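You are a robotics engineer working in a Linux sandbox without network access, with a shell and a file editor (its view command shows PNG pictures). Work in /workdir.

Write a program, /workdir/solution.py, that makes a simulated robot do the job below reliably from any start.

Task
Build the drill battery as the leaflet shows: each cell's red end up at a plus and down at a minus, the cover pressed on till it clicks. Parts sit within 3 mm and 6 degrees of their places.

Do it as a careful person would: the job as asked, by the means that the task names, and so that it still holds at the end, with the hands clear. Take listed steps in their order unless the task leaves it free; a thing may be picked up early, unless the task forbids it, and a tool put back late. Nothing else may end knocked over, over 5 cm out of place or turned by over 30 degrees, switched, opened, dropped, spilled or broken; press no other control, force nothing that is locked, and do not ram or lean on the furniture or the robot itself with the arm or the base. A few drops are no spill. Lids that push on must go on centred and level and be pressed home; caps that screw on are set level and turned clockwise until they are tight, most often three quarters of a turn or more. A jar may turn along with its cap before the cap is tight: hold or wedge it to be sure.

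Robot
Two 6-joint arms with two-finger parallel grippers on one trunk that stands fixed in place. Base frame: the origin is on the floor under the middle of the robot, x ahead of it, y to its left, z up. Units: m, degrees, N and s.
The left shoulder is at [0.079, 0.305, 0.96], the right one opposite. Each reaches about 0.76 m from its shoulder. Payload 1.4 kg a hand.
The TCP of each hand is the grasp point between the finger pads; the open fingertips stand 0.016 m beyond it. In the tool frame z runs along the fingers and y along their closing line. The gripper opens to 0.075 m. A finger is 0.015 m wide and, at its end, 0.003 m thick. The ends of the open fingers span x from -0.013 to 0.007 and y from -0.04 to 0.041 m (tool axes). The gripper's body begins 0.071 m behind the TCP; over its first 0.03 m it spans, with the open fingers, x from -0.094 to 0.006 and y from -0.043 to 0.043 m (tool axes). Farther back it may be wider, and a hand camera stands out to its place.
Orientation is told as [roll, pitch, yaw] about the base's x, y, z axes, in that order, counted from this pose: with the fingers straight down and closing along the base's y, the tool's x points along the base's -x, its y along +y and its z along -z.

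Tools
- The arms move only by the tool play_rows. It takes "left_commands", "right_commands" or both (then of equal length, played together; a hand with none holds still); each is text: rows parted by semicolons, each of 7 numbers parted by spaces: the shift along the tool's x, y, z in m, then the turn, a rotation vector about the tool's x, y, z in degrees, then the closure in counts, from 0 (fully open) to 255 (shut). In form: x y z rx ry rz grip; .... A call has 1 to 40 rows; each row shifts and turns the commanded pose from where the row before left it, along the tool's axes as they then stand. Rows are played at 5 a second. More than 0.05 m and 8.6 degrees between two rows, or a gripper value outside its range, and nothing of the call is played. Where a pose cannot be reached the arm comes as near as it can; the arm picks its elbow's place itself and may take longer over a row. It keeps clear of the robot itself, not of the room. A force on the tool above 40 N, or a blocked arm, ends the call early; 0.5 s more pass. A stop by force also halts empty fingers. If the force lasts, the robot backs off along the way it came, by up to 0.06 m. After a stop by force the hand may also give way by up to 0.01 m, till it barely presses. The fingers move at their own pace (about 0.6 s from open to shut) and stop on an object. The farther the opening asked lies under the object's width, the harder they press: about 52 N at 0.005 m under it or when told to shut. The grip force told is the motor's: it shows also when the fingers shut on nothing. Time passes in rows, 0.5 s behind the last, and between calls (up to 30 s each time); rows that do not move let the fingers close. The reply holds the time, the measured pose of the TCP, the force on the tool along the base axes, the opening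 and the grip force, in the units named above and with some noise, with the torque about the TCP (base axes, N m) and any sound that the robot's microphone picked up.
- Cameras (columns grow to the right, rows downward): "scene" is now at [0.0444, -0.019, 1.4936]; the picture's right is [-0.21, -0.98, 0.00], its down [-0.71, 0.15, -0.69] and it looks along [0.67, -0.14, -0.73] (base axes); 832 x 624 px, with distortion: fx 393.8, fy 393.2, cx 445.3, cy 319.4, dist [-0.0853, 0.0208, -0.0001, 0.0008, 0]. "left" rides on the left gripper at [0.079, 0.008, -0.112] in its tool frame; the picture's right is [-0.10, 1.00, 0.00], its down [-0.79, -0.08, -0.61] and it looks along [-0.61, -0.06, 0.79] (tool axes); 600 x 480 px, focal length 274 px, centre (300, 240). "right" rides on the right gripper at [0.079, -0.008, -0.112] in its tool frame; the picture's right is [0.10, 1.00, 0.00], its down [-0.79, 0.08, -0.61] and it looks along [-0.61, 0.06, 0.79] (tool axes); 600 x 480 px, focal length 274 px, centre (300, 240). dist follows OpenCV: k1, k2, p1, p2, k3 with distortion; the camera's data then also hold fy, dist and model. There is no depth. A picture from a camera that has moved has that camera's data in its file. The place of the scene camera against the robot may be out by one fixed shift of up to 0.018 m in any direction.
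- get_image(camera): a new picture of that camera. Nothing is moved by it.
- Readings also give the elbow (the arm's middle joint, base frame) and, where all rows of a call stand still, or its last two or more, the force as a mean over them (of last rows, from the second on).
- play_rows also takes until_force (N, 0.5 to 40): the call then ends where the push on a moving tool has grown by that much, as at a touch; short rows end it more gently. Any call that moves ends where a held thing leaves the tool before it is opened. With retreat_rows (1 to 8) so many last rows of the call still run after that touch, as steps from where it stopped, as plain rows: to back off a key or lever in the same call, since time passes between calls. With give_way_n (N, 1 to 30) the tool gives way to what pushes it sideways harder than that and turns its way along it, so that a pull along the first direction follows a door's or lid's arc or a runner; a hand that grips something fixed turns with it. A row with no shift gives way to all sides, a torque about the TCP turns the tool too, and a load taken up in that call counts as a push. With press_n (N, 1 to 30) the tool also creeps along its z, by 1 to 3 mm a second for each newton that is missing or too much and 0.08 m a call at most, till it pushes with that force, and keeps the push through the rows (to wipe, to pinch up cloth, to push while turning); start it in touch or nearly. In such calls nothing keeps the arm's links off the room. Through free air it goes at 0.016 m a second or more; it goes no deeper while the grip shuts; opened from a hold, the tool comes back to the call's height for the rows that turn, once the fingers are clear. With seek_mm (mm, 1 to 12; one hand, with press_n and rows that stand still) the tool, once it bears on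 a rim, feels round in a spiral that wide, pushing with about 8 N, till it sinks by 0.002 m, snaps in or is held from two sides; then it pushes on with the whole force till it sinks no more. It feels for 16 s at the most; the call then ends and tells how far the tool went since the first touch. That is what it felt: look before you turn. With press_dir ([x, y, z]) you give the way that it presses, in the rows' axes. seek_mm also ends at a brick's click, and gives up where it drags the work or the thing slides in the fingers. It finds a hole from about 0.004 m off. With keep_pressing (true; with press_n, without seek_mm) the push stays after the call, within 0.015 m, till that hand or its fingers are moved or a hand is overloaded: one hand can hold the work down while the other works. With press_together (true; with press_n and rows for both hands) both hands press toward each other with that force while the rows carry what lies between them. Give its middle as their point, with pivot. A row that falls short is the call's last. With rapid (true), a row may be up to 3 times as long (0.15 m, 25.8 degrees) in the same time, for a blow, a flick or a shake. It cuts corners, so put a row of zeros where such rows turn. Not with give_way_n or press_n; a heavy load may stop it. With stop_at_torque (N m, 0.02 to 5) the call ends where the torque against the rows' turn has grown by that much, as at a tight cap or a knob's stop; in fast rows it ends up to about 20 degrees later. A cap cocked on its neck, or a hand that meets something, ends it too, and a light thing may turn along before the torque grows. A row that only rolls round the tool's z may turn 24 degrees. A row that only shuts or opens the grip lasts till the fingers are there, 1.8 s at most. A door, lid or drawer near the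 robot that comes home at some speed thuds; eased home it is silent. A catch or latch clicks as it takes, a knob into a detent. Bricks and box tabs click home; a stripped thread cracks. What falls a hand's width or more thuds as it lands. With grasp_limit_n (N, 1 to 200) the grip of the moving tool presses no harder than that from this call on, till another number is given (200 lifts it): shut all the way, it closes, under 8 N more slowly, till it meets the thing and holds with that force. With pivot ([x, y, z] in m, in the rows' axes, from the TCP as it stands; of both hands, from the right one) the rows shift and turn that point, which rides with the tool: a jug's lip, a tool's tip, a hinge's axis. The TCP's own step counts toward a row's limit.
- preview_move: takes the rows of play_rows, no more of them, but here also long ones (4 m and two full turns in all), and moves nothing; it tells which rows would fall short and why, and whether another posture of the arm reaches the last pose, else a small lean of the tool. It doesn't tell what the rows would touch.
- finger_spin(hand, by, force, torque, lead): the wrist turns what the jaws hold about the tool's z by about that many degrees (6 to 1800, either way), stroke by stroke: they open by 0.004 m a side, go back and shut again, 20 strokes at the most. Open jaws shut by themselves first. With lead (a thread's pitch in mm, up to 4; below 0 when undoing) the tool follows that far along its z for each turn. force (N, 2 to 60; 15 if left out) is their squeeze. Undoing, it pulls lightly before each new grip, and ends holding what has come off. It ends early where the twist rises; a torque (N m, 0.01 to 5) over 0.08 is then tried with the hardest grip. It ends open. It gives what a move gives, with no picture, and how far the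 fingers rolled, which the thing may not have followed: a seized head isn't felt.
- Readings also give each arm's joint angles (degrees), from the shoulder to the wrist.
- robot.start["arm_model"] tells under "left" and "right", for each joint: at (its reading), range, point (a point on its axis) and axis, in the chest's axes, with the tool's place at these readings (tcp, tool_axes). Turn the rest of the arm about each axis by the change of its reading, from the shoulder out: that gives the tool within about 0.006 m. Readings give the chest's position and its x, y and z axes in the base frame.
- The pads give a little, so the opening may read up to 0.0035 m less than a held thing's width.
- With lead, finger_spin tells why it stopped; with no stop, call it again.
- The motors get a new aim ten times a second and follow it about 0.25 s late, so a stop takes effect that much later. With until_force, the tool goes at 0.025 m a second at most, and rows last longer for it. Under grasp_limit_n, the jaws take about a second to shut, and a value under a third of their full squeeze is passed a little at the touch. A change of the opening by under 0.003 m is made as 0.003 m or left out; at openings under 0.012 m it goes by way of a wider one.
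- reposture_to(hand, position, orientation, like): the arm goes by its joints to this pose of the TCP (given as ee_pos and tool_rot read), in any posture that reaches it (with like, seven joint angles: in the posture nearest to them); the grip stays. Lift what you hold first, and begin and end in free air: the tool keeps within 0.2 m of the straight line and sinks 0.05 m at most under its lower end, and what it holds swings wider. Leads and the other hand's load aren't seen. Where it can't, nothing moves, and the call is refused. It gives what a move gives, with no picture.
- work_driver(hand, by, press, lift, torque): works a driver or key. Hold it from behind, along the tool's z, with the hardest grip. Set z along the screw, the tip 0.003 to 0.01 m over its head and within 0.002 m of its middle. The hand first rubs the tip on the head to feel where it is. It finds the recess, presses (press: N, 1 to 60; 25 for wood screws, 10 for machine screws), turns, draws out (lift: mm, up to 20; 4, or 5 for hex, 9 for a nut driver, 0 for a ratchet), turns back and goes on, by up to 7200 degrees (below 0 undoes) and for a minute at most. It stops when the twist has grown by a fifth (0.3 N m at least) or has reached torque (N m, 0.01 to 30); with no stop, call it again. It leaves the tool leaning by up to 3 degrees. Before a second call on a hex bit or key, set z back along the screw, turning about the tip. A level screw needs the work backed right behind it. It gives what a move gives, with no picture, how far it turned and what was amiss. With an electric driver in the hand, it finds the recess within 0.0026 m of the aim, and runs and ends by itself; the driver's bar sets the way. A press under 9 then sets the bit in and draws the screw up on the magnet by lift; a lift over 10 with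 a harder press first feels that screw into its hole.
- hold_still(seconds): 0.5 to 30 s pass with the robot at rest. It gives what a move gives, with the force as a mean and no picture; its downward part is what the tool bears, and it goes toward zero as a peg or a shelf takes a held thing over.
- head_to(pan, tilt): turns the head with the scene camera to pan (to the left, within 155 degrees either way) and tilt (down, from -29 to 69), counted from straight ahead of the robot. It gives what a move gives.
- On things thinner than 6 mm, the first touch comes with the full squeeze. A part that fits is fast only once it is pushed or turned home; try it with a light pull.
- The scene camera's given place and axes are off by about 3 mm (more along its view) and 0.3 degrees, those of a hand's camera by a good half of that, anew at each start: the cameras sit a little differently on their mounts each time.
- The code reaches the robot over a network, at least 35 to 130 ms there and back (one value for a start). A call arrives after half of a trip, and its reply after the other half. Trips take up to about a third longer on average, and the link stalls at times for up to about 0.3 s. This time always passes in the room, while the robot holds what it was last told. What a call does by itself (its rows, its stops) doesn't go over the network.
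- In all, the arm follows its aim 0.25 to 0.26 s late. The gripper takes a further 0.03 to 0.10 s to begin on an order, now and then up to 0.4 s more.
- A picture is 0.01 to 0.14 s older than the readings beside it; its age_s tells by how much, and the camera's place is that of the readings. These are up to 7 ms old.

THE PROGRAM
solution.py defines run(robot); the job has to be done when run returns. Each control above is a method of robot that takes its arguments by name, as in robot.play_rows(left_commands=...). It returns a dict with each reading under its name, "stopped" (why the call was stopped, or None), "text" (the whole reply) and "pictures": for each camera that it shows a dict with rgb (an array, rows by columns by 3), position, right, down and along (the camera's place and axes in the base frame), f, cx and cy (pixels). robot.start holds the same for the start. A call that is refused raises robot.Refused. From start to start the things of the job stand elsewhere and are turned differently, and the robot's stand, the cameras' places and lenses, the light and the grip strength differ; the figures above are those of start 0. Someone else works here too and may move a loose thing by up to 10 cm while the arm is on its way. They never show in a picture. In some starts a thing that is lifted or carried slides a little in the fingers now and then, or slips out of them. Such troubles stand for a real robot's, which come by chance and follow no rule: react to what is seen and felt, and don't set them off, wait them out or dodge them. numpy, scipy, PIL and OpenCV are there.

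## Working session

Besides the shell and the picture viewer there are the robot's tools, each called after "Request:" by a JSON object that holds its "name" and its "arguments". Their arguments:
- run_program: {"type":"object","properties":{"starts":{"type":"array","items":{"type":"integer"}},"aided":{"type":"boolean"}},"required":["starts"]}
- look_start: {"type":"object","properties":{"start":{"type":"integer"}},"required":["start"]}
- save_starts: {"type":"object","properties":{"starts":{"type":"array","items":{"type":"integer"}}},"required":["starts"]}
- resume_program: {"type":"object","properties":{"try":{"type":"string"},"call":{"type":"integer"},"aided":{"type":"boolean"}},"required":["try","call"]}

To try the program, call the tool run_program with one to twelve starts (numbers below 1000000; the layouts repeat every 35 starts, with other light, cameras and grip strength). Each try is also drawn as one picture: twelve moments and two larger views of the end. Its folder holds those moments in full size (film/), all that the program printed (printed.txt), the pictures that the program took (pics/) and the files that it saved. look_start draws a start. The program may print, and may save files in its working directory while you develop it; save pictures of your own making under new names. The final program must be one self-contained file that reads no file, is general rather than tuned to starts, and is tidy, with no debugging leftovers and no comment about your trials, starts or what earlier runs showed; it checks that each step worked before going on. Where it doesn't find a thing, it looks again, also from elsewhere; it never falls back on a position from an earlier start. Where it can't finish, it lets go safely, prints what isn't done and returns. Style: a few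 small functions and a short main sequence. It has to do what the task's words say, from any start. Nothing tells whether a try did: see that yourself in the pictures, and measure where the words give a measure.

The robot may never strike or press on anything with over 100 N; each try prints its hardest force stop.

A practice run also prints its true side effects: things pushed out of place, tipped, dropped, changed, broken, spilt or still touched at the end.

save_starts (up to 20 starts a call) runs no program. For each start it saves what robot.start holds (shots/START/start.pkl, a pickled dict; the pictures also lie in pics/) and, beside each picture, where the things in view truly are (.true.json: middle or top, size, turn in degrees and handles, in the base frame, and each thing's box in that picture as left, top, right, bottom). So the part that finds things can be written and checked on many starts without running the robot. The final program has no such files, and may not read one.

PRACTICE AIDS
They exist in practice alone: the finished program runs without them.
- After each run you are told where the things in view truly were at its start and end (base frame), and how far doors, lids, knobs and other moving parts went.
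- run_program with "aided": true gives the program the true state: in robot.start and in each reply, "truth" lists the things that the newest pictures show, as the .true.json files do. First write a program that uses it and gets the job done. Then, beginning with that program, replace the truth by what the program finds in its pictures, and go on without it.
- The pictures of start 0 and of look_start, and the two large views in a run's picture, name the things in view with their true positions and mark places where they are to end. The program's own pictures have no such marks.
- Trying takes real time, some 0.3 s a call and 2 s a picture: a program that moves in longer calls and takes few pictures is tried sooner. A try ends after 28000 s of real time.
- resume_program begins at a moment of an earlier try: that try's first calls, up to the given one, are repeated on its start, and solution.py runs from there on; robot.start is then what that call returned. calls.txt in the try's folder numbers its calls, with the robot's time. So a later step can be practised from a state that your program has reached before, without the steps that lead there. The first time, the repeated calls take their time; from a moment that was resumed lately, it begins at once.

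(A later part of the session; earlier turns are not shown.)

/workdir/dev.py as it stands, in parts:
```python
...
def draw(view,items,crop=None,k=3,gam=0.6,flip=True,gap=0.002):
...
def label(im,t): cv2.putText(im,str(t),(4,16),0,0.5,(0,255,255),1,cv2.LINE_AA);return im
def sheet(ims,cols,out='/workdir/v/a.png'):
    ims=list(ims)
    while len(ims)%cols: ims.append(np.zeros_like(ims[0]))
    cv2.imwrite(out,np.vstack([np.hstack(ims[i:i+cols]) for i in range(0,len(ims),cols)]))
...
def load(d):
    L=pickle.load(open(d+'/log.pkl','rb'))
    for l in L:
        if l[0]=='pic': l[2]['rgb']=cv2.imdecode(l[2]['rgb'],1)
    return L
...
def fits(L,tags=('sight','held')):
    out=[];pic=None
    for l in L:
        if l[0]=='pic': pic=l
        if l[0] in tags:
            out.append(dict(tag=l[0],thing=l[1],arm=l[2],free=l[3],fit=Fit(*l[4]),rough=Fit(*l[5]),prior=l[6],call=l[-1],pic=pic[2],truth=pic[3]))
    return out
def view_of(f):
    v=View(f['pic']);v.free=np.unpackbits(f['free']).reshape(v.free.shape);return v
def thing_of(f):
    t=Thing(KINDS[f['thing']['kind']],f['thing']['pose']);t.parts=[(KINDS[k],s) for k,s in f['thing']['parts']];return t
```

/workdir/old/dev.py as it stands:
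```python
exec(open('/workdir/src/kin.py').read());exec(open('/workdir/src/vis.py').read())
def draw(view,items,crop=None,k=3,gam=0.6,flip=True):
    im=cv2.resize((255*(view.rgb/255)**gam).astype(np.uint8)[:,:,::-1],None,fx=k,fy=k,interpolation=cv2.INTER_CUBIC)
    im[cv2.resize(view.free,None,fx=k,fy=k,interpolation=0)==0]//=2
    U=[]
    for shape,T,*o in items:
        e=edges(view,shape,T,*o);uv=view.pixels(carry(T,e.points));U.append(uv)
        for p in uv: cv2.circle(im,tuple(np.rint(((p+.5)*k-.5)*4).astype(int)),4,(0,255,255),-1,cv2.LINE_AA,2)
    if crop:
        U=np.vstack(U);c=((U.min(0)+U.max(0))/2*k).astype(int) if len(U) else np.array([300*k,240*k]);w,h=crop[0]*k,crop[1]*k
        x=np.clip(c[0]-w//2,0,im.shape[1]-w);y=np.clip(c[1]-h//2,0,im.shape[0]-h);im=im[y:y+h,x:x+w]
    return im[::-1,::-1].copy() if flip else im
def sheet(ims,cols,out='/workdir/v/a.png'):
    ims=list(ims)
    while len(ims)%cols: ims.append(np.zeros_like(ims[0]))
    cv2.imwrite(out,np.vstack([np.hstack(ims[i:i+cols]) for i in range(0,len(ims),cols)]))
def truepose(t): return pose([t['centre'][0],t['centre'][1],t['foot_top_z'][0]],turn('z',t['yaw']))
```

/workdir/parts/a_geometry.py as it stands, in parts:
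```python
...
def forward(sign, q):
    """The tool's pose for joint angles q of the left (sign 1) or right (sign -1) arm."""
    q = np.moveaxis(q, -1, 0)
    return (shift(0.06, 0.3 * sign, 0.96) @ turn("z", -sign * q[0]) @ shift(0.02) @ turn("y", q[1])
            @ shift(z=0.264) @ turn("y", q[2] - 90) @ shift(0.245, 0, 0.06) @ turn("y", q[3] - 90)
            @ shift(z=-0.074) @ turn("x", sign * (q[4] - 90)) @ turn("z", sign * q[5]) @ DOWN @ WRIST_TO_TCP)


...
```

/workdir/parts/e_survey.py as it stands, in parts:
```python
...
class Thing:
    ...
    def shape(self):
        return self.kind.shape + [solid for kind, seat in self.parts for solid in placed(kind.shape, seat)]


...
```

```bash
cd /workdir && grep -n "== take" runs/014_start5/notes.txt | tail -3; awk '/== take link board/{f=1} f' runs/014_start5/notes.txt | cut -c1-260
```

```text
273:[230 310] == take cell with its red end up left cost 2.6 Grip(point=(0, 0, 38), heading=0, width=0.022, opening=0.046) tilt 45 [596.7 135.9 742.    0.    0.  -75. ] [413.4 -93.1 762.3   0.2   0.1 -24.8]
304:[259 352] == take link board left cost 1.0 Grip(point=(-25, 0, 36), heading=90, width=0.021, opening=0.044) tilt 5 [269.7 155.2 740.    0.   -0.4 120.4] [405.1 -44.2 788.1   0.5  -0.7 -68.5]
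340:[286 390] == take cover right cost 0.5 Grip(point=(-25, 0, 52), heading=90, width=0.032, opening=0.054) tilt 10 [ 302.3 -311.9  740.    -0.    -0.   -77. ] [406.1 -43.2 766.3   0.3   0.4 -69.1]
[259 352] == take link board left cost 1.0 Grip(point=(-25, 0, 36), heading=90, width=0.021, opening=0.044) tilt 5 [269.7 155.2 740.    0.   -0.4 120.4] [405.1 -44.2 788.1   0.5  -0.7 -68.5]
[259 352] travel left arch 0 gap 0.028 [  44.    7.  128.   46.   86. -105.]
[261 359] sight  board 0.85 0.57 [ 1.6 -1.4 -0.6  0.4 -0.3 -0.8]
[263 361] sight  board 0.87 0.56 [-1.8 -0.1 -0.4 -0.2  0.2  0.1]
[264 363] reach [-0.5 -0.1  1.   0.2 -0.2 -0. ]
[264 363] grasp [-0.5 -0.1  1.   0.2 -0.2 -0. ]
[265 364] width 0.0211
[266 366] travel left arch 0 gap 0.035 [42. 48. 59. 70. 96. 64.]
[268 374] held  board 0.59 0.38 [ 0.4  1.8  0.9  0.2 -0.4 -0.4]
[268 374] sight case 0.73 0.49 [-0.6  1.1 -0.3 -0.5  0.5 -0.6]
[269 376] gate 1 [-1.4 -1.5 21.6 -0.2  0.2 -0.2] [-2.0, 1.6, 1.9]
[270 376] held  board 0.56 0.35 [ 0.  -0.5  0.6  0.3  0.1  0.1]
[270 376] sight case 0.68 0.52 [ 1.  -0.8  0.2 -0.1 -0.2 -0. ]
[270 376] aim [-1.8 -1.3 22.5  0.3  0.4 -0. ]
[272 377] held  board 0.62 0.44 [-0.   0.6 -0.8 -0.2 -0.  -0. ]
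[272 377] sight case 0.71 0.51 [0.2 0.4 0.3 0.2 0.1 0.1]
[272 377] aim [ 1.2  1.2 21.7  0.3 -0.4 -0.1]
[273 379] gate 2 [-0.9 -0.3 12.4 -0.1  0.3 -0.2] [-1.4, 0.8, 2.5]
[274 379] held  board 0.60 0.37 [ 0.  -0.3  0.4  0.2  0.1  0.1]
[274 379] sight case 0.68 0.52 [ 0.   0.  -0.7 -0.1 -0.  -0.1]
[274 379] aim [-0.5 -0.1 13.4  0.3  0.4  0. ]
[275 381] gate 3 [ 0.4  1.   9.8 -0.  -0.2 -0.1] [7.8, -8.0, 11.7]
[275 381] BLOCKED [ 0.4  1.   9.8 -0.  -0.2 -0.1] [0. 0. 0. 0. 0. 0.]
[276 382] gate 2 [-0.2  0.6 11.2 -0.1  0.1  0.1] [-1.4, 1.9, -4.6]
[277 382] held  board 0.62 0.41 [-0.   0.2 -0.3 -0.2 -0.  -0. ]
[277 382] sight case 0.68 0.54 [-0.8 -0.7  0.6  0.   0.1 -0. ]
[277 382] aim [ 1.   1.6 10.5 -0.3 -0.1  0.1]
[279 383] held  board 0.61 0.39 [ 0.  -0.1  0.2  0.1  0.  -0. ]
[279 383] sight case 0.67 0.50 [-0.9  0.9 -0.7 -0.2  0.1  0.1]
[279 383] aim [ 1.2 -0.4 13.3 -0.7 -0.1  0.1]
[282 386] held  board 0.61 0.38 [ 0.  -0.   0.1  0.  -0.  -0. ]
[282 386] sight case 0.66 0.50 [-0.1  1.  -0.1  0.  -0.   0.2]
[282 386] aim [ 0.8 -0.8 15.1 -0.7  0.  -0.2]
[283 388] gate 3 [ 1.  -1.7  1.5 -0.3  0.  -0.1] [2.4, -1.2, 5.8]
[286 390] sight case 0.77 0.46 [ 0.3 -1.   1.3 -0.   0.3 -0.1]
[286 390] inspect  board 0.45 [ 0.1  0.2  0.2  0.5 -0.5  0. ]
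[286 390] == take cover right cost 0.5 Grip(point=(-25, 0, 52), heading=90, width=0.032, opening=0.054) tilt 10 [ 302.3 -311.9  740.    -0.    -0.   -77. ] [406.1 -43.2 766.3   0.3   0.4 -69.1]
[286 390] travel left arch 0 gap 0.011 [-50.  -5. 103.  72.  90.   0.]
[287 398] travel right arch 0 gap 0.043 [  3.  -2. 134.  38.  88. -13.]
[289 403] sight cover 0.77 0.86 [ 0.3  1.2 -0.3 -0.4 -0.3 -2.4]
[291 404] sight cover 0.76 0.84 [-0.3  0.5 -0.3 -0.1 -0.   0. ]
[292 406] reach [-0.2 -0.1  0.3 -0.1 -0.   0.2]
[292 406] grasp [-0.2 -0.1  0.3 -0.1 -0.   0.2]
[293 407] width 0.0313
[294 409] travel right arch 3 gap 0.028 [39. 38. 68. 65. 92. 15.]
[296 414] held cover 0.69 0.82 [-0.1  0.1 -0.7 -0.2 -0.1 -0.1]
[296 414] sight case 0.86 0.45 [-1.2 -0.6  0.3 -0.3  0.3  0. ]
[297 417] gate 1 [ 1.2  0.9 44.5  0.4 -0.4  0. ] [0.5, 1.3, 1.9]
[298 417] held cover 0.67 0.82 [-0.   0.  -0.   0.  -0.1 -0. ]
[298 417] sight case 0.75 0.42 [-0.6  0.3 -0.5  0.3 -0.6 -0.2]
[298 417] aim [ 2.8  0.6 45.   0.1  0.1  0.2]
[300 418] held cover 0.65 0.82 [-0.  0.  0.  0.  0. -0.]
[300 418] sight case 0.71 0.44 [-0.   0.2  0.2  0.  -0.3 -0. ]
[300 418] aim [ 2.3 -0.5 42.4 -0.3  0.6  0.2]
[302 420] held cover 0.66 0.79 [ 0.  -0.   0.   0.1  0.   0. ]
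[302 420] sight case 0.71 0.42 [0.2 0.1 0.3 0.  0.3 0.1]
[302 420] aim [ 0.2  0.2 42.5  0.4 -0.4 -0.1]
[303 421] gate 2 [ 0.6  2.2 34.3  0.4 -0.3  0.2] [0.7, 2.0, 1.9]
[304 421] held cover 0.64 0.77 [-0.  -0.1 -0.  -0.  -0.1 -0. ]
[304 421] sight case 0.69 0.43 [-0.2 -0.3 -0.7  0.1 -0.3 -0.1]
[304 421] aim [ 1.5  1.9 35.1  0.2 -0.2  0.3]
[306 423] held cover 0.61 0.78 [-0.   0.1 -0.  -0.   0.  -0. ]
[306 423] sight case 0.69 0.45 [-0.1  0.  -0.1 -0.3  0.2  0.1]
[306 423] aim [ 0.9 -0.1 31.2 -0.1 -0.3 -0. ]
[307 425] gate 3 [-0.1  1.1 13.4  0.2 -0.2 -0. ] [0.9, 1.6, 2.6]
[308 425] held cover 0.63 0.76 [ 0.  -0.   0.1  0.   0.1  0.1]
[308 425] sight case 0.69 0.55 [-0.5 -0.3  0.4  0.3 -0.   0.1]
[308 425] aim [ 0.8  0.9 12.9 -0.1 -0.1 -0. ]
[309 427] gate 4 [ 0.2  1.1  1.9  0.3 -0.   0. ] [1.6, -1.0, 3.5]
[310 428] push 10 [-0.2 -0.2 -0.6 -0.   0.2  0. ] [2.6, 2.3, 12.2] [-0.47, 0.09, -0.04]
[311 428] held cover 0.59 0.75 [ 0.  -0.  -0.  -0.   0.1  0. ]
[311 428] sight case 0.72 0.86 [ 0.5 -0.9 -0.9 -0.1  0.4  0.1]
[311 428] aim [ 0.   0.2  0.5  0.1 -0.3 -0. ]
[312 431] TEXT None ['heard: snap']
[312 431] push 18 [-1.2  0.2 -1.7  0.  -0.2 -0. ] [1.2, 1.7, 20.2] [-0.73, 0.16, 0.08]
[313 431] held cover 0.58 0.71 [ 0.2 -0.3  0.1 -0.2 -0.1 -0. ]
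[313 431] sight case 0.68 0.87 [-0.7 -1.3 -1.4 -0.3 -0.  -0. ]
[313 431] aim [ 0.   0.3 -0.1  0.  -0.3  0. ]
[314 433] push 26 [ 0.9 -1.9 -3.9 -0.5 -0.4 -0. ] [0.8, 1.3, 28.7] [-0.75, -0.09, 0.04]
[315 433] held cover 0.61 0.79 [ 0.1 -0.3  0.  -0.4 -0.1 -0. ]
[315 433] wide 0.4566303491592407 0.6985381245613098 [ 2.4 -7.   0.   0.1 -0.5 -0.5]
[315 433] sight case 0.52 0.87 [ 1.3 -3.5 -3.5 -0.8 -0.3 -0.1]
[315 433] aim [-0.   0.2 -0.1 -0.2 -0.3  0. ]
[316 438] push 34 [-0.3 -0.7 -4.  -0.6 -0.3  0. ] [5.4, 4.7, 37.6] [-0.76, -0.16, 0.05]
[317 438] held cover 0.61 0.80 [ 0.1 -0.1  0.1 -0.1 -0.1  0. ]
[317 438] wide 0.5984379053115845 0.7058489322662354 [ 0.6 -4.5 -0.1  0.9 -0.2 -0.4]
[317 438] sight case 0.56 0.87 [ 0.2 -1.9 -3.8 -0.4 -0.1 -0. ]
[317 438] aim [-0.   0.3 -0.2 -0.3 -0.4  0. ]
```

View /workdir/runs/014_start5/film.png

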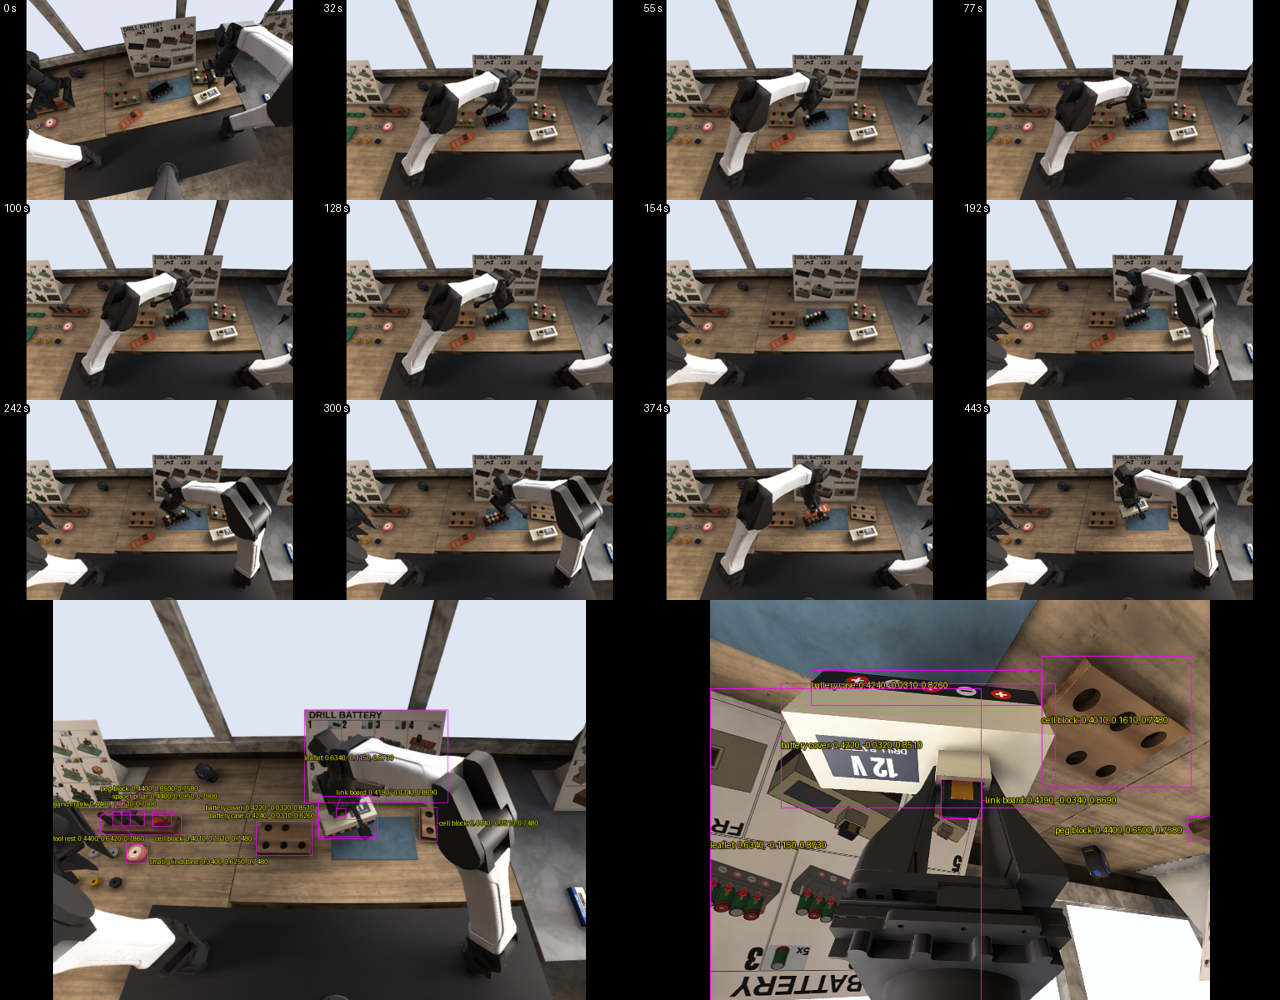

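```bash
cd /workdir && cat > t15.py <<'EOF'
from dev import *
L=load(sys.argv[1]);a,b=map(int,sys.argv[2:4])
for l in L:
    if l[0]=='play' and a<=l[-1]<=b:
        s=1 if l[1]=='left' else -1
        print(l[-1],l[1],'q',l[2].round(2),'aim-q',(l[3]-l[2]).round(2),'tcp',(forward(s,l[2])[:3,3]*1000).round(1),'d',((forward(s,l[3])-forward(s,l[2]))[:3,3]*1000).round(1),l[4])
EOF
python t15.py runs/014_start5 305 320; tail -12 runs/014_start5/calls.txt; for s in 8 2 18; do echo; tail -22 runs/014_start$s/notes.txt | cut -c1-220; done
```

```text
305 right q [39.3  40.17 77.23 53.22 92.79 15.25] aim-q [-0.31  1.22  0.89 -0.79 -1.21  0.89] tcp [392.7 -23.2 857.9] d [ -3.9  -0.8 -12.4] [-2.4, -1.1, 1.5]
307 right q [39.35 41.14 79.77 49.4  92.78 15.28] aim-q [-0.36  1.34  1.51 -1.51 -1.27  0.35] tcp [392.9 -22.5 840.1] d [ -4.7  -2.2 -15.8] [0.9, 1.6, 2.6]
309 right q [39.46 41.44 81.93 46.55 92.9  15.3 ] aim-q [ 0.62  1.61  1.21 -1.3  -0.57  0.37] tcp [392.  -22.5 828.9] d [ -8.4   1.6 -16.5] [1.6, -1.0, 3.5]
310 right q [39.42 41.66 82.13 46.37 92.62 15.31] aim-q [ 0.04  4.05  2.67 -0.41 -1.82  0.48] tcp [391.  -22.7 826.5] d [-23.1 -11.3 -38.3] [2.6, 2.3, 12.2]
312 right q [39.49 41.78 82.4  45.97 92.64 15.38] aim-q [-0.09  6.28  4.18 -1.03 -2.8   0.73] tcp [390.5 -22.4 824.5] d [-35.4 -18.8 -58.1] [1.2, 1.7, 20.2]
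314 right q [39.43 42.11 82.76 45.89 92.56 15.35] aim-q [ 0.07  8.42  5.37 -2.05 -3.58  1.22] tcp [388.8 -24.2 820.7] d [-46.9 -23.3 -75.1] [0.8, 1.3, 28.7]
316 right q [39.45 42.49 82.98 45.68 92.46 15.38] aim-q [ 0.02 10.57  6.73 -3.1  -4.32  1.54] tcp [387.5 -24.7 817.1] d [-59.  -30.7 -92. ] [5.4, 4.7, 37.6]
318 right q [39.98 36.15 78.47 47.7  94.76 14.85] aim-q [-0.52  6.2   4.77 -2.13 -2.23  0.57] tcp [411.1  -9.  883.4] d [-24.1 -16.2 -66.4] [0.4, -0.5, -10.3]
307 424.7 s play_rows
308 424.8 s get_image
309 426.7 s play_rows
310 428.5 s play_rows
311 428.5 s get_image
312 430.6 s play_rows
313 430.6 s get_image
314 432.7 s play_rows
315 432.8 s get_image
316 438.0 s play_rows
317 438.0 s get_image
318 443.3 s play_rows

[224 368] sight end up 0.69 0.52 [-1.1  0.8  0.   0.   0.  -0. ]
[225 370] reach [-0.5 -1.7  0.5  0.2 -0.1 -0.6]
[225 370] grasp [-0.5 -1.7  0.5  0.2 -0.1 -0.6]
[226 371] width 0.0212
[227 373] travel left arch 3 gap 0.021 [ 55.  70.  34.  31. 107.  17.]
[229 378] held end up 0.70 0.36 [-1.3 -1.7 -1.4 -0.  -0.  -0. ]
[229 378] sight case 0.81 0.56 [ 1.1 -2.1  1.1 -0.4  0.1  0.8]
[230 380] gate 1 [-3.9  3.  45.4  0.6  1.   0.3] [0.4, -0.7, 3.5]
[231 380] held end up 0.67 0.28 [-0.1  0.  -0.   0.1 -0.   0. ]
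[231 380] sight case 0.81 0.50 [-0.8  0.2 -0.2  0.1  0.1 -0.1]
[231 380] aim [-3.6  2.2 46.9  0.7  1.   0.3]
[237 386] held end up 0.67 0.29 [-0.3  0.  -0.  -0.  -0.  -0. ]
[237 386] sight case 0.79 0.50 [ 0.4  2.8  0.4  0.  -0.   0.3]
[237 386] aim [-4.3 -1.2 46.  -0.1  1.2 -0.1]
[239 387] held end up 0.68 0.31 [ 0.3 -0.1  0.  -0.  -0.   0. ]
[239 387] sight case 0.82 0.51 [ 0.  -0.6  0.1 -0.  -0.  -0.2]
[239 387] aim [-1.1  0.6 50.1  0.2  0.4  0.7]
[240 389] gate 2 [-5.   0.8 26.8  0.6  1.2  0.1] [-3.0, 5.0, 2.1]
[241 389] held end up 0.59 0.26 [ 1.  -0.  -0.1 -0.  -0.   0. ]
[241 389] sight case 0.82 0.48 [-0.2 -1.3 -0.6 -0.2  0.2  0.2]
[241 389] aim [-2.7  1.  28.8  0.6  0.8 -0.2]
[249 398] held end up 0.61 0.24 [-0.7  0.   0.  -0.  -0.  -0. ]

[149 218] travel left arch 0 gap 0.030 [-50.  -5. 103.  72.  90.   0.]
[150 225] travel right arch 0 gap 0.045 [11. 43. 76. 42. 88. -1.]
[152 230] sight d down 0.89 0.57 [-0.8  0.3 -0.7 -0.   0.   0. ]
[154 232] sight d down 0.88 0.56 [-1.9  0.   2.9  0.   0.   0. ]
[155 234] reach [-0.7  0.1 -0.8  0.1 -0.2 -0.2]
[155 234] grasp [-0.7  0.1 -0.8  0.1 -0.2 -0.2]
[156 235] width 0.021
[157 236] travel right arch 3 gap 0.020 [ 33.  42.  73.  54.  73. -53.]
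[159 241] held d down 0.72 0.54 [ 0.5  0.1 -0.3 -0.  -0.   0. ]
[159 241] sight case 0.82 0.69 [-3.2  4.   0.4 -0.4  0.6 -1.7]
[160 242] gate 1 [-1.4  2.3 44.6  0.5  0.5 -0.2] [11.5, 4.9, -2.2]
[161 242] held d down 0.68 0.48 [ 0.5  0.  -0.4 -0.  -0.   0. ]
[161 242] sight case 0.87 0.46 [ 0.8 -1.7 -0.7 -0.4 -0.2 -0.2]
[161 242] aim [-3.6  4.3 44.9  0.8  0.8  0.1]
[163 244] held d down 0.70 0.49 [-0.1 -0.   0.1 -0.1 -0.   0. ]
[163 244] sight case 0.86 0.69 [-1.2  1.2  0.8  0.5 -0.2  0.2]
[163 244] aim [ 0.1  0.1 44.1 -1.   0.2  4.4]
[164 246] gate 2 [ 1.7  0.2 27.7  0.2  0.2  0.3] [-0.4, -0.4, 1.6]
[165 246] held d down 0.68 0.36 [ 0.5  0.  -0.4 -0.   0.   0. ]
[165 246] sight case 0.89 0.50 [ 0.3  0.2 -0.8 -0.1  0.1 -0.1]
[165 246] aim [-0.3  1.  27.9  0.2  0.3  0.4]
[168 248] held d down 0.63 0.19 [ 5.4  0.8 -4.1  0.3 -0.1 -0. ]

[159 268] sight case 0.86 0.52 [-0.4 -0.4 -0.3 -0.1  0.1  0. ]
[160 270] gate 1 [-0.3 -1.  49.  -0.   0.2 -0. ] [0.7, 1.9, 2.8]
[161 270] held d down 0.72 0.54 [-0.1 -0.   0.  -0.2  0.1  0. ]
[161 270] sight case 0.88 0.51 [ 0.4 -0.2 -0.9  0.1 -0.  -0. ]
[161 270] aim [-0.2  0.3 49.6 -0.2  0.3  0. ]
[162 272] gate 2 [-0.2 -0.1 29.  -0.1  0.1  0. ] [1.3, 1.9, 2.3]
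[163 272] held d down 0.69 0.44 [ 0.5  0.1 -0.5 -0.   0.1  0. ]
[163 272] sight case 0.87 0.51 [-0.7 -0.1 -0.1  0.1  0.1 -0. ]
[163 272] aim [-0.5  1.3 27.8 -0.1  0.4  0. ]
[167 276] held d down 0.70 0.45 [ 0.1  0.  -0.1 -0.   0.   0. ]
[167 276] sight case 0.87 0.51 [-1.1  1.3  1.2  0.2 -0.   0.3]
[167 276] aim [-1.1  1.4 26.3 -0.1  0.4  0. ]
[169 277] held d down 0.69 0.44 [-0.  -0.1  0.  -0.1 -0.   0. ]
[169 277] sight case 0.87 0.50 [-0.3  0.1 -0.   0.  -0.  -0. ]
[169 277] aim [ 0.1  0.6 26.3 -0.6  0.1  2.5]
[170 279] gate 3 [-1.1 -1.9 16.5 -0.4  0.2 -0.2] [0.6, 1.4, 3.6]
[173 282] sight case 0.87 0.50 [ 1.2 -0.8  0.1 -0.2  0.  -0. ]
[173 282] inspect d down 0.36 [ 0.2  0.1  0.   0.  -0.   0. ]
[173 282] == take cell with its red end up right cost 1.2 Grip(point=(0, 0, 38), heading=0, width=0.022, opening=0.046) tilt 15 [ 333.5 -296.   742.     0.     0.     0. ] [389.4  26.4 763.5   0.1   0.1  90.4]
[173 282] travel right arch 0 gap 0.045 [  2.  -1. 136.  27.  89.   2.]
[175 288] sight end up 0.71 0.61 [ 3.6 -2.6 -4.9 -0.   0.  -0. ]
[177 289] sight end up 0.11 0.01 [ 8.8 -6.2  8.9  0.   0.  -0. ]
```

```bash
cd /workdir && cat t9.py; for s in 8 5 2 18; do echo start $s; grep -c "== take" runs/014_start$s/notes.txt; grep "BLOCKED\|inspect\|wide\|set down\|TEXT" runs/014_start$s/notes.txt | cut -c1-150; done
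```

```text
from dev import *
L=load(sys.argv[1]);F=fits(L)
ims=[]
for c in map(int,sys.argv[2:]):
    G=[f for f in F if f['call']==c];v=view_of(G[-1])
    items=[]
    for f in G:
        t=thing_of(f);items.append((t.kind.shape,f['fit'].pose,unknown(t.shape()[len(t.kind.shape):],f['fit'].pose)))
    ims.append(label(cv2.resize(draw(v,items,None,2),None,fx=.65,fy=.65,interpolation=cv2.INTER_AREA),c))
sheet(ims,2)
start 8
11
[19 46] set down [-0.  -0.4 -1.7  0.  -0.1  0.1]
[46 88] inspect d down 0.19 [-0.2 -1.5 -0.   0.  -0.   0. ]
[66 119] inspect end up 0.63 [ 0.4  0.1  0.  -0.   0.  -0. ]
[85 149] inspect d down 0.25 [-1.5 -0.7 -0.   0.  -0.  -0. ]
[105 177] inspect end up 0.44 [ 0.5 -0.3 -0.   0.   0.  -0. ]
[126 205] inspect d down 0.25 [ 0.4  0.1  0.  -0.   0.   0. ]
[147 236] inspect end up 0.60 [0.1 0.1 0.  0.  0.  0. ]
[170 268] inspect d down 0.32 [ 0.1 -0.2 -0.   0.   0.   0. ]
[192 309] inspect end up 0.51 [-0.1  0.2 -0.  -0.   0.   0. ]
[219 355] inspect d down 0.15 [-0.9 -1.8 -0.   0.  -0.   0. ]
start 5
12
[28 56] inspect d down 0.27 [-0.1  0.2  0.  -0.  -0.  -0. ]
[51 83] inspect end up 0.42 [-0.2  0.1  0.   0.   0.  -0. ]
[76 113] inspect d down 0.34 [ 0.1 -0.2  0.   0.  -0.   0. ]
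[106 146] inspect end up 0.36 [ 0.4 -0.1  0.   0.   0.  -0. ]
[132 192] inspect d down 0.34 [-0.2 -0.6 -0.   0.  -0.   0. ]
[157 224] inspect end up 0.59 [-0.1 -0.1  0.  -0.  -0.  -0. ]
[183 254] inspect d down 0.40 [-0.6  0.2 -0.  -0.  -0.  -0. ]
[208 284] inspect end up 0.68 [ 0.   0.1  0.  -0.  -0.  -0. ]
[230 310] inspect d down 0.37 [ 0.5  0.3  0.   0.  -0.  -0. ]
[259 352] inspect end up 0.45 [-0.1  0.2  0.  -0.  -0.   0. ]
[275 381] BLOCKED [ 0.4  1.   9.8 -0.  -0.2 -0.1] [0. 0. 0. 0. 0. 0.]
[286 390] inspect  board 0.45 [ 0.1  0.2  0.2  0.5 -0.5  0. ]
[312 431] TEXT None ['heard: snap']
[315 433] wide 0.4566303491592407 0.6985381245613098 [ 2.4 -7.   0.   0.1 -0.5 -0.5]
[317 438] wide 0.5984379053115845 0.7058489322662354 [ 0.6 -4.5 -0.1  0.9 -0.2 -0.4]
start 2
6
[20 47] set down [-1.1 -0.7  1.6  0.   0.3  0.1]
[50 100] inspect d down 0.17 [-1.7  0.8 -0.  -0.  -0.   0. ]
[79 133] inspect end up 0.56 [-0.2  0.5  0.  -0.   0.   0. ]
[105 164] inspect d down 0.36 [ 0.2 -0.2  0.   0.  -0.   0. ]
[129 200] BLOCKED [ 2.2  1.9 25.8 -0.5 -0.7  0.3] [-0.6  0.   0.5  0.   0.   0. ]
[149 218] inspect end up 0.63 [-0.4 -0.4 -0.   0.  -0.   0. ]
start 18
9
[19 47] set down [-1.9 -0.6 -1.3  0.1  0.6 -0.2]
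[43 90] inspect d down 0.21 [ 0.   0.5 -0.  -0.  -0.  -0. ]
[65 117] inspect end up 0.58 [ 0.1 -0.2 -0.   0.   0.   0. ]
[88 146] inspect d down 0.24 [-0.3  0.  -0.   0.   0.  -0. ]
[107 171] inspect end up 0.62 [-0.  -0.2 -0.   0.  -0.  -0. ]
[129 216] inspect d down 0.38 [ 0.2 -0.3  0.  -0.   0.  -0. ]
[150 251] inspect end up 0.69 [-0. -0.  0. -0. -0. -0.]
[173 282] inspect d down 0.36 [ 0.2  0.1  0.   0.  -0.   0. ]
```

```bash
cd /workdir && cat > t9.py <<'EOF'
from dev import *
# t9.py RUN:call ... ; draws logged fits
ims=[];Ls={}
for a in sys.argv[1:]:
    if a.startswith('runs'): r=a;Ls.setdefault(r,fits(load(r)));continue
    c=int(a);G=[f for f in Ls[r] if f['call']==c];v=view_of(G[0])
    items=[(thing_of(f).shape(),f['fit'].pose) for f in G]
    ims.append(label(draw(v,items[:1] if os.environ.get('ONE') else items,(210,200) if os.environ.get('ONE') else (320,240),3 if os.environ.get('ONE') else 2),c))
sheet(ims,2)
EOF
ONE=1 python t9.py runs/014_start8 229 249 runs/014_start2 165 168; python t15.py runs/014_start8 229 249
```

```text
230 left q [ 54.77  72.95  32.63  31.36 108.11  17.88] aim-q [ 0.29  1.38  1.2  -2.84  0.67  0.65] tcp [ 469.7 -212.8  828.2] d [ -0.3  -2.8 -16.6] [0.4, -0.7, 3.5]
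232 left q [ 54.7   73.33  31.81  31.66 108.04  17.92] aim-q [ 0.38  0.49  0.87 -2.46  0.67  1.04] tcp [ 470.8 -213.3  828.7] d [ 0.  -5.5 -5.3] [-2.0, 3.3, 1.1]
233 left q [ 54.64  73.4   31.7   31.73 108.1   18.86] aim-q [ 0.3   0.75  0.54 -2.24  0.44  0.83] tcp [ 471.1 -213.4  828.6] d [ 0.2 -5.2 -6.6] [-2.3, 3.1, 1.6]
234 left q [ 54.6   73.85  30.88  32.13 107.47  17.68] aim-q [ 0.29  0.36  1.25 -2.71 -1.22 -1.06] tcp [ 470.9 -214.   827.8] d [-2.3 -7.1 -6.7] [-5.1, 6.3, 0.3]
235 left q [ 54.56  73.7   31.18  31.95 107.4   18.12] aim-q [ 0.28  0.92  0.14 -1.94 -0.44  0.98] tcp [ 470.9 -214.1  827.8] d [-1.5 -6.9 -6.9] [-2.9, 4.0, -0.1]
236 left q [ 54.54  73.97  30.6   32.26 107.4   18.31] aim-q [ 0.26  0.52  1.   -2.42 -0.52  0.95] tcp [ 471.2 -214.4  828. ] d [-1.7 -6.5 -7.1] [-5.9, 8.3, 0.4]
238 left q [ 54.59  73.87  30.32  32.07 108.08  18.3 ] aim-q [ 0.26  1.33 -0.43 -1.51  1.24  0.34] tcp [ 473.2 -214.9  831.8] d [ 2.1 -2.6 -7.8] [-1.2, 2.3, 0.5]
240 left q [ 54.72  74.27  34.08  28.65 107.87  17.74] aim-q [ 0.19  1.3   1.44 -3.24 -1.26 -0.93] tcp [ 470.2 -213.5  809.9] d [ -2.7  -4.9 -17.2] [-3.0, 5.0, 2.1]
242 left q [ 54.68  74.61  33.33  28.84 107.88  17.72] aim-q [ 0.34  0.65  0.45 -1.99 -0.42 -0.47] tcp [ 471.3 -214.3  810.7] d [-1.8 -5.8 -5.9] [-5.8, 7.7, 0.0]
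243 left q [ 54.67  74.92  32.7   29.09 108.02  17.94] aim-q [ 0.26  0.47  1.01 -2.25 -0.68  1.  ] tcp [ 472.1 -214.6  810.9] d [-2.6 -6.1 -7.2] [-7.1, 11.7, 0.0]
244 left q [ 54.63  74.65  33.24  28.83 108.02  18.61] aim-q [ 0.28  1.05 -0.14 -1.52 -0.53  0.88] tcp [ 471.9 -214.5  811. ] d [-2.2 -6.1 -7.6] [-4.0, 7.2, 0.6]
245 left q [ 54.61  75.1   31.6   29.41 107.93  19.03] aim-q [ 0.27  0.32  1.99 -2.41 -0.45  0.77] tcp [ 473.5 -217.2  815.5] d [ -3.7  -3.3 -11.6] [-5.0, 7.4, -0.1]
246 left q [ 54.65  75.32  31.02  31.48 107.99  18.94] aim-q [ 0.21  0.53  0.94  0.03 -0.59  0.5 ] tcp [ 470.  -212.7  812.3] d [ -6.2   1.2 -12.3] [-5.1, 9.4, -0.8]
247 left q [ 54.61  75.15  31.23  31.3  107.94  19.04] aim-q [ 0.29  0.92  0.15 -2.41 -0.49  0.3 ] tcp [ 470.4 -212.8  813.1] d [-0.5 -7.7 -5.9] [-2.3, 2.1, 0.7]
248 left q [ 54.58  75.13  31.32  30.89 107.9   18.98] aim-q [ 0.28  0.77  0.26 -2.06 -0.49  0.47] tcp [ 471.3 -213.6  813.7] d [-1.3 -6.7 -5.9] [-3.1, 4.4, -0.4]
```

View /workdir/v/a.png

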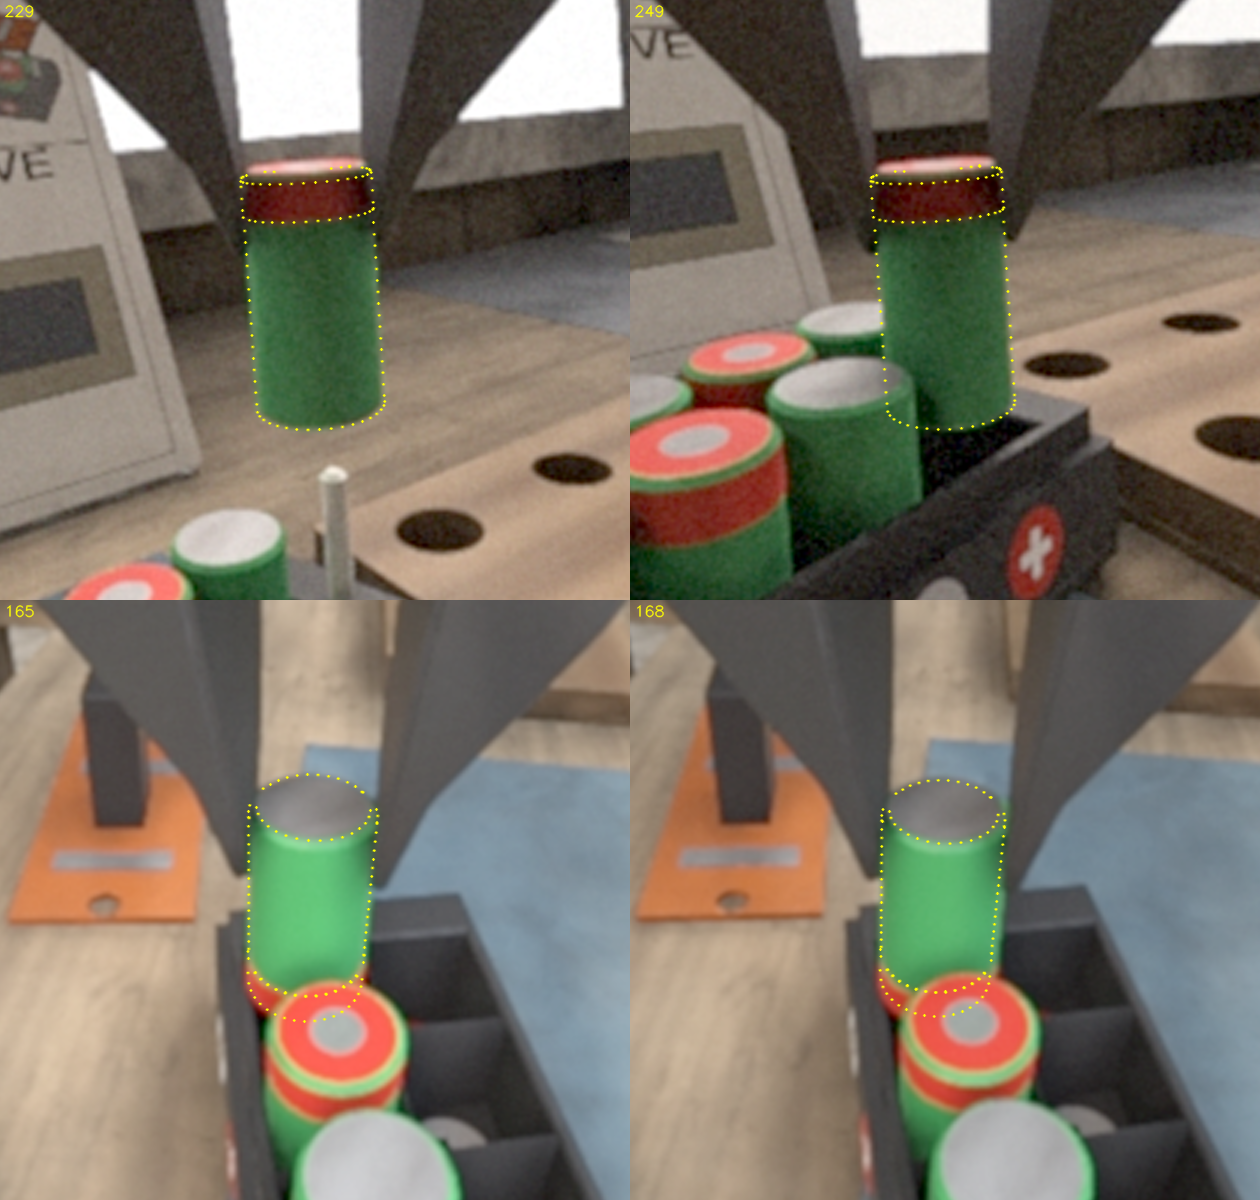

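```bash
cd /workdir && cat > t16.py <<'EOF'
from dev import *
L=load(sys.argv[1]);a,b=map(int,sys.argv[2:4])
for l in L:
    if not a<=l[-1]<=b: continue
    if l[0]=='settle': print(l[-1],'miss',l[3].round(2))
    if l[0]=='play': q=l[2];aim=l[3]
    if l[0]=='follow': print('   want',(l[4]-l[3]).round(2),'got',(q-l[3]).round(2),'lead',(aim-l[4]).round(2),'drag',l[2].round(2))
EOF
python t16.py runs/014_start8 229 249; python - <<'EOF'
from dev import *
L=load('runs/014_start8');F=fits(L)
f=[f for f in F if f['call']==249][0]
for t in f['truth'][:3]: print(t)
EOF
```

```text
   want [-0.03  0.83  3.1  -3.27  0.34  0.86] got [-0.04  1.07  2.76 -1.96  0.68  0.94] lead [ 0.28  1.63  0.86 -1.53  1.01  0.73] drag [0.49 1.63 0.86 1.53 1.01 0.73]
231 miss [-3.56  2.17 -0.73  0.3   0.43  0.01]
   want [ 0.    0.    0.   -0.93  0.    0.47] got [-0.13  0.32 -0.44  0.   -0.17  0.16] lead [ 0.25  0.81  0.43 -1.53  0.5   0.73] drag [0.49 1.63 0.86 1.53 1.01 0.73]
232 miss [-2.31  2.49 -0.97  0.18  0.4   0.01]
   want [ 0.    0.    0.   -0.64  0.    1.03] got [-0.06  0.06 -0.11  0.07  0.06  0.94] lead [ 0.25  0.81  0.43 -1.53  0.5   0.73] drag [0.49 1.63 0.86 1.53 1.01 0.73]
233 miss [-2.01  2.1  -1.01 -0.11  0.4   0.04]
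   want [ 0.    0.    0.   -0.77 -0.84 -1.49] got [-0.04  0.45 -0.82  0.41 -0.63 -1.18] lead [ 0.25  0.81  0.43 -1.53 -1.01 -0.75] drag [0.49 1.63 0.86 1.53 1.01 0.75]
234 miss [-2.01  1.84 -1.29  0.12  0.49 -0.  ]
   want [ 0.    0.    0.   -0.59  0.    0.62] got [-0.04 -0.14  0.29 -0.18 -0.08  0.43] lead [ 0.25  0.78  0.43 -1.53 -0.52  0.79] drag [0.49 1.56 0.86 1.53 1.04 0.79]
235 miss [-2.    1.46 -1.29 -0.05  0.49  0.01]
   want [ 0.    0.    0.   -0.58  0.    0.33] got [-0.02  0.26 -0.57  0.31  0.    0.2 ] lead [ 0.25  0.78  0.43 -1.53 -0.52  0.82] drag [0.49 1.56 0.86 1.53 1.04 0.82]
236 miss [-1.58  1.26 -1.22 -0.12  0.49  0.01]
237 miss [-4.32 -1.16 -1.06 -0.06  0.52 -0.  ]
   want [ 0.    0.    0.   -0.94  0.83  0.  ] got [-0.02 -0.55  0.86 -0.96  0.63  0.07] lead [ 0.25  0.78  0.43 -1.53  1.04  0.41] drag [0.49 1.56 0.86 1.53 1.04 0.82]
238 miss [-1.84  0.23  0.   -0.03  0.19  0.02]
239 miss [-1.07  0.56  0.4   0.07  0.19  0.02]
   want [-0.09 -0.09  5.2  -5.75 -0.54 -0.57] got [ 0.06  0.16  4.55 -4.04 -0.35 -0.46] lead [ 0.34  1.56  0.79 -1.53 -1.07 -0.82] drag [0.49 1.56 0.79 1.53 1.07 0.82]
241 miss [-2.74  1.04 -0.24  0.26  0.33 -0.01]
   want [ 0.    0.    0.   -0.69  0.    0.  ] got [-0.1   0.13 -0.05 -0.23 -0.12  0.06] lead [ 0.25  0.78  0.39 -1.53 -0.53 -0.41] drag [0.49 1.56 0.79 1.53 1.07 0.82]
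242 miss [-1.74  1.32 -0.42  0.18  0.28 -0.  ]
   want [ 0.    0.    0.   -0.46  0.    0.41] got [-0.02  0.31 -0.62  0.25  0.14  0.23] lead [ 0.25  0.78  0.39 -1.53 -0.53  0.82] drag [0.49 1.56 0.79 1.53 1.07 0.82]
243 miss [-0.88  1.41 -0.35  0.14  0.24  0.  ]
   want [ 0.    0.    0.   -0.25  0.    0.73] got [-0.03 -0.27  0.53 -0.26 -0.    0.67] lead [ 0.25  0.78  0.39 -1.53 -0.53  0.82] drag [0.49 1.56 0.79 1.53 1.07 0.82]
244 miss [-1.11  1.03 -0.31 -0.09  0.24  0.02]
   want [ 0.    0.    0.   -0.3   0.    0.35] got [-0.02  0.46 -1.64  0.58 -0.09  0.41] lead [ 0.25  0.78  0.36 -1.53 -0.53  0.83] drag [0.49 1.56 0.71 1.53 1.07 0.83]
245 miss [ 2.   -0.89  1.32 -0.36  0.01  0.03]
   want [0.   0.   0.   0.57 0.   0.  ] got [ 0.04  0.22 -0.58  2.07  0.05 -0.09] lead [ 0.25  0.75  0.36  1.53 -0.53  0.41] drag [0.49 1.49 0.71 1.53 1.07 0.82]
246 miss [-4.28  1.67  0.01 -0.01  0.69  0.03]
   want [ 0.    0.    0.   -1.06  0.    0.  ] got [-0.04 -0.17  0.21 -0.18 -0.04  0.11] lead [ 0.25  0.75  0.36 -1.53 -0.53  0.41] drag [0.49 1.49 0.71 1.53 1.07 0.82]
247 miss [-3.81  1.67  0.33 -0.08  0.64  0.03]
   want [ 0.    0.    0.   -0.94  0.    0.  ] got [-0.03 -0.03  0.09 -0.42 -0.04 -0.06] lead [ 0.25  0.75  0.36 -1.53 -0.53  0.41] drag [0.49 1.49 0.71 1.53 1.07 0.82]
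{'name': 'battery case', 'centre': [0.467, -0.176, 0.771], 'size': [0.154, 0.06, 0.056], 'yaw': -76.0, 'tilt': 0, 'foot_top_z': [0.743, 0.799]}
{'name': 'battery cell', 'centre': [0.443, -0.13, 0.768], 'size': [0.022, 0.022, 0.043], 'yaw': -87.0, 'tilt': 0, 'foot_top_z': [0.747, 0.79]}
{'name': 'battery cell', 'centre': [0.461, -0.204, 0.768], 'size': [0.022, 0.022, 0.043], 'yaw': 12.0, 'tilt': 180, 'foot_top_z': [0.747, 0.79]}
```

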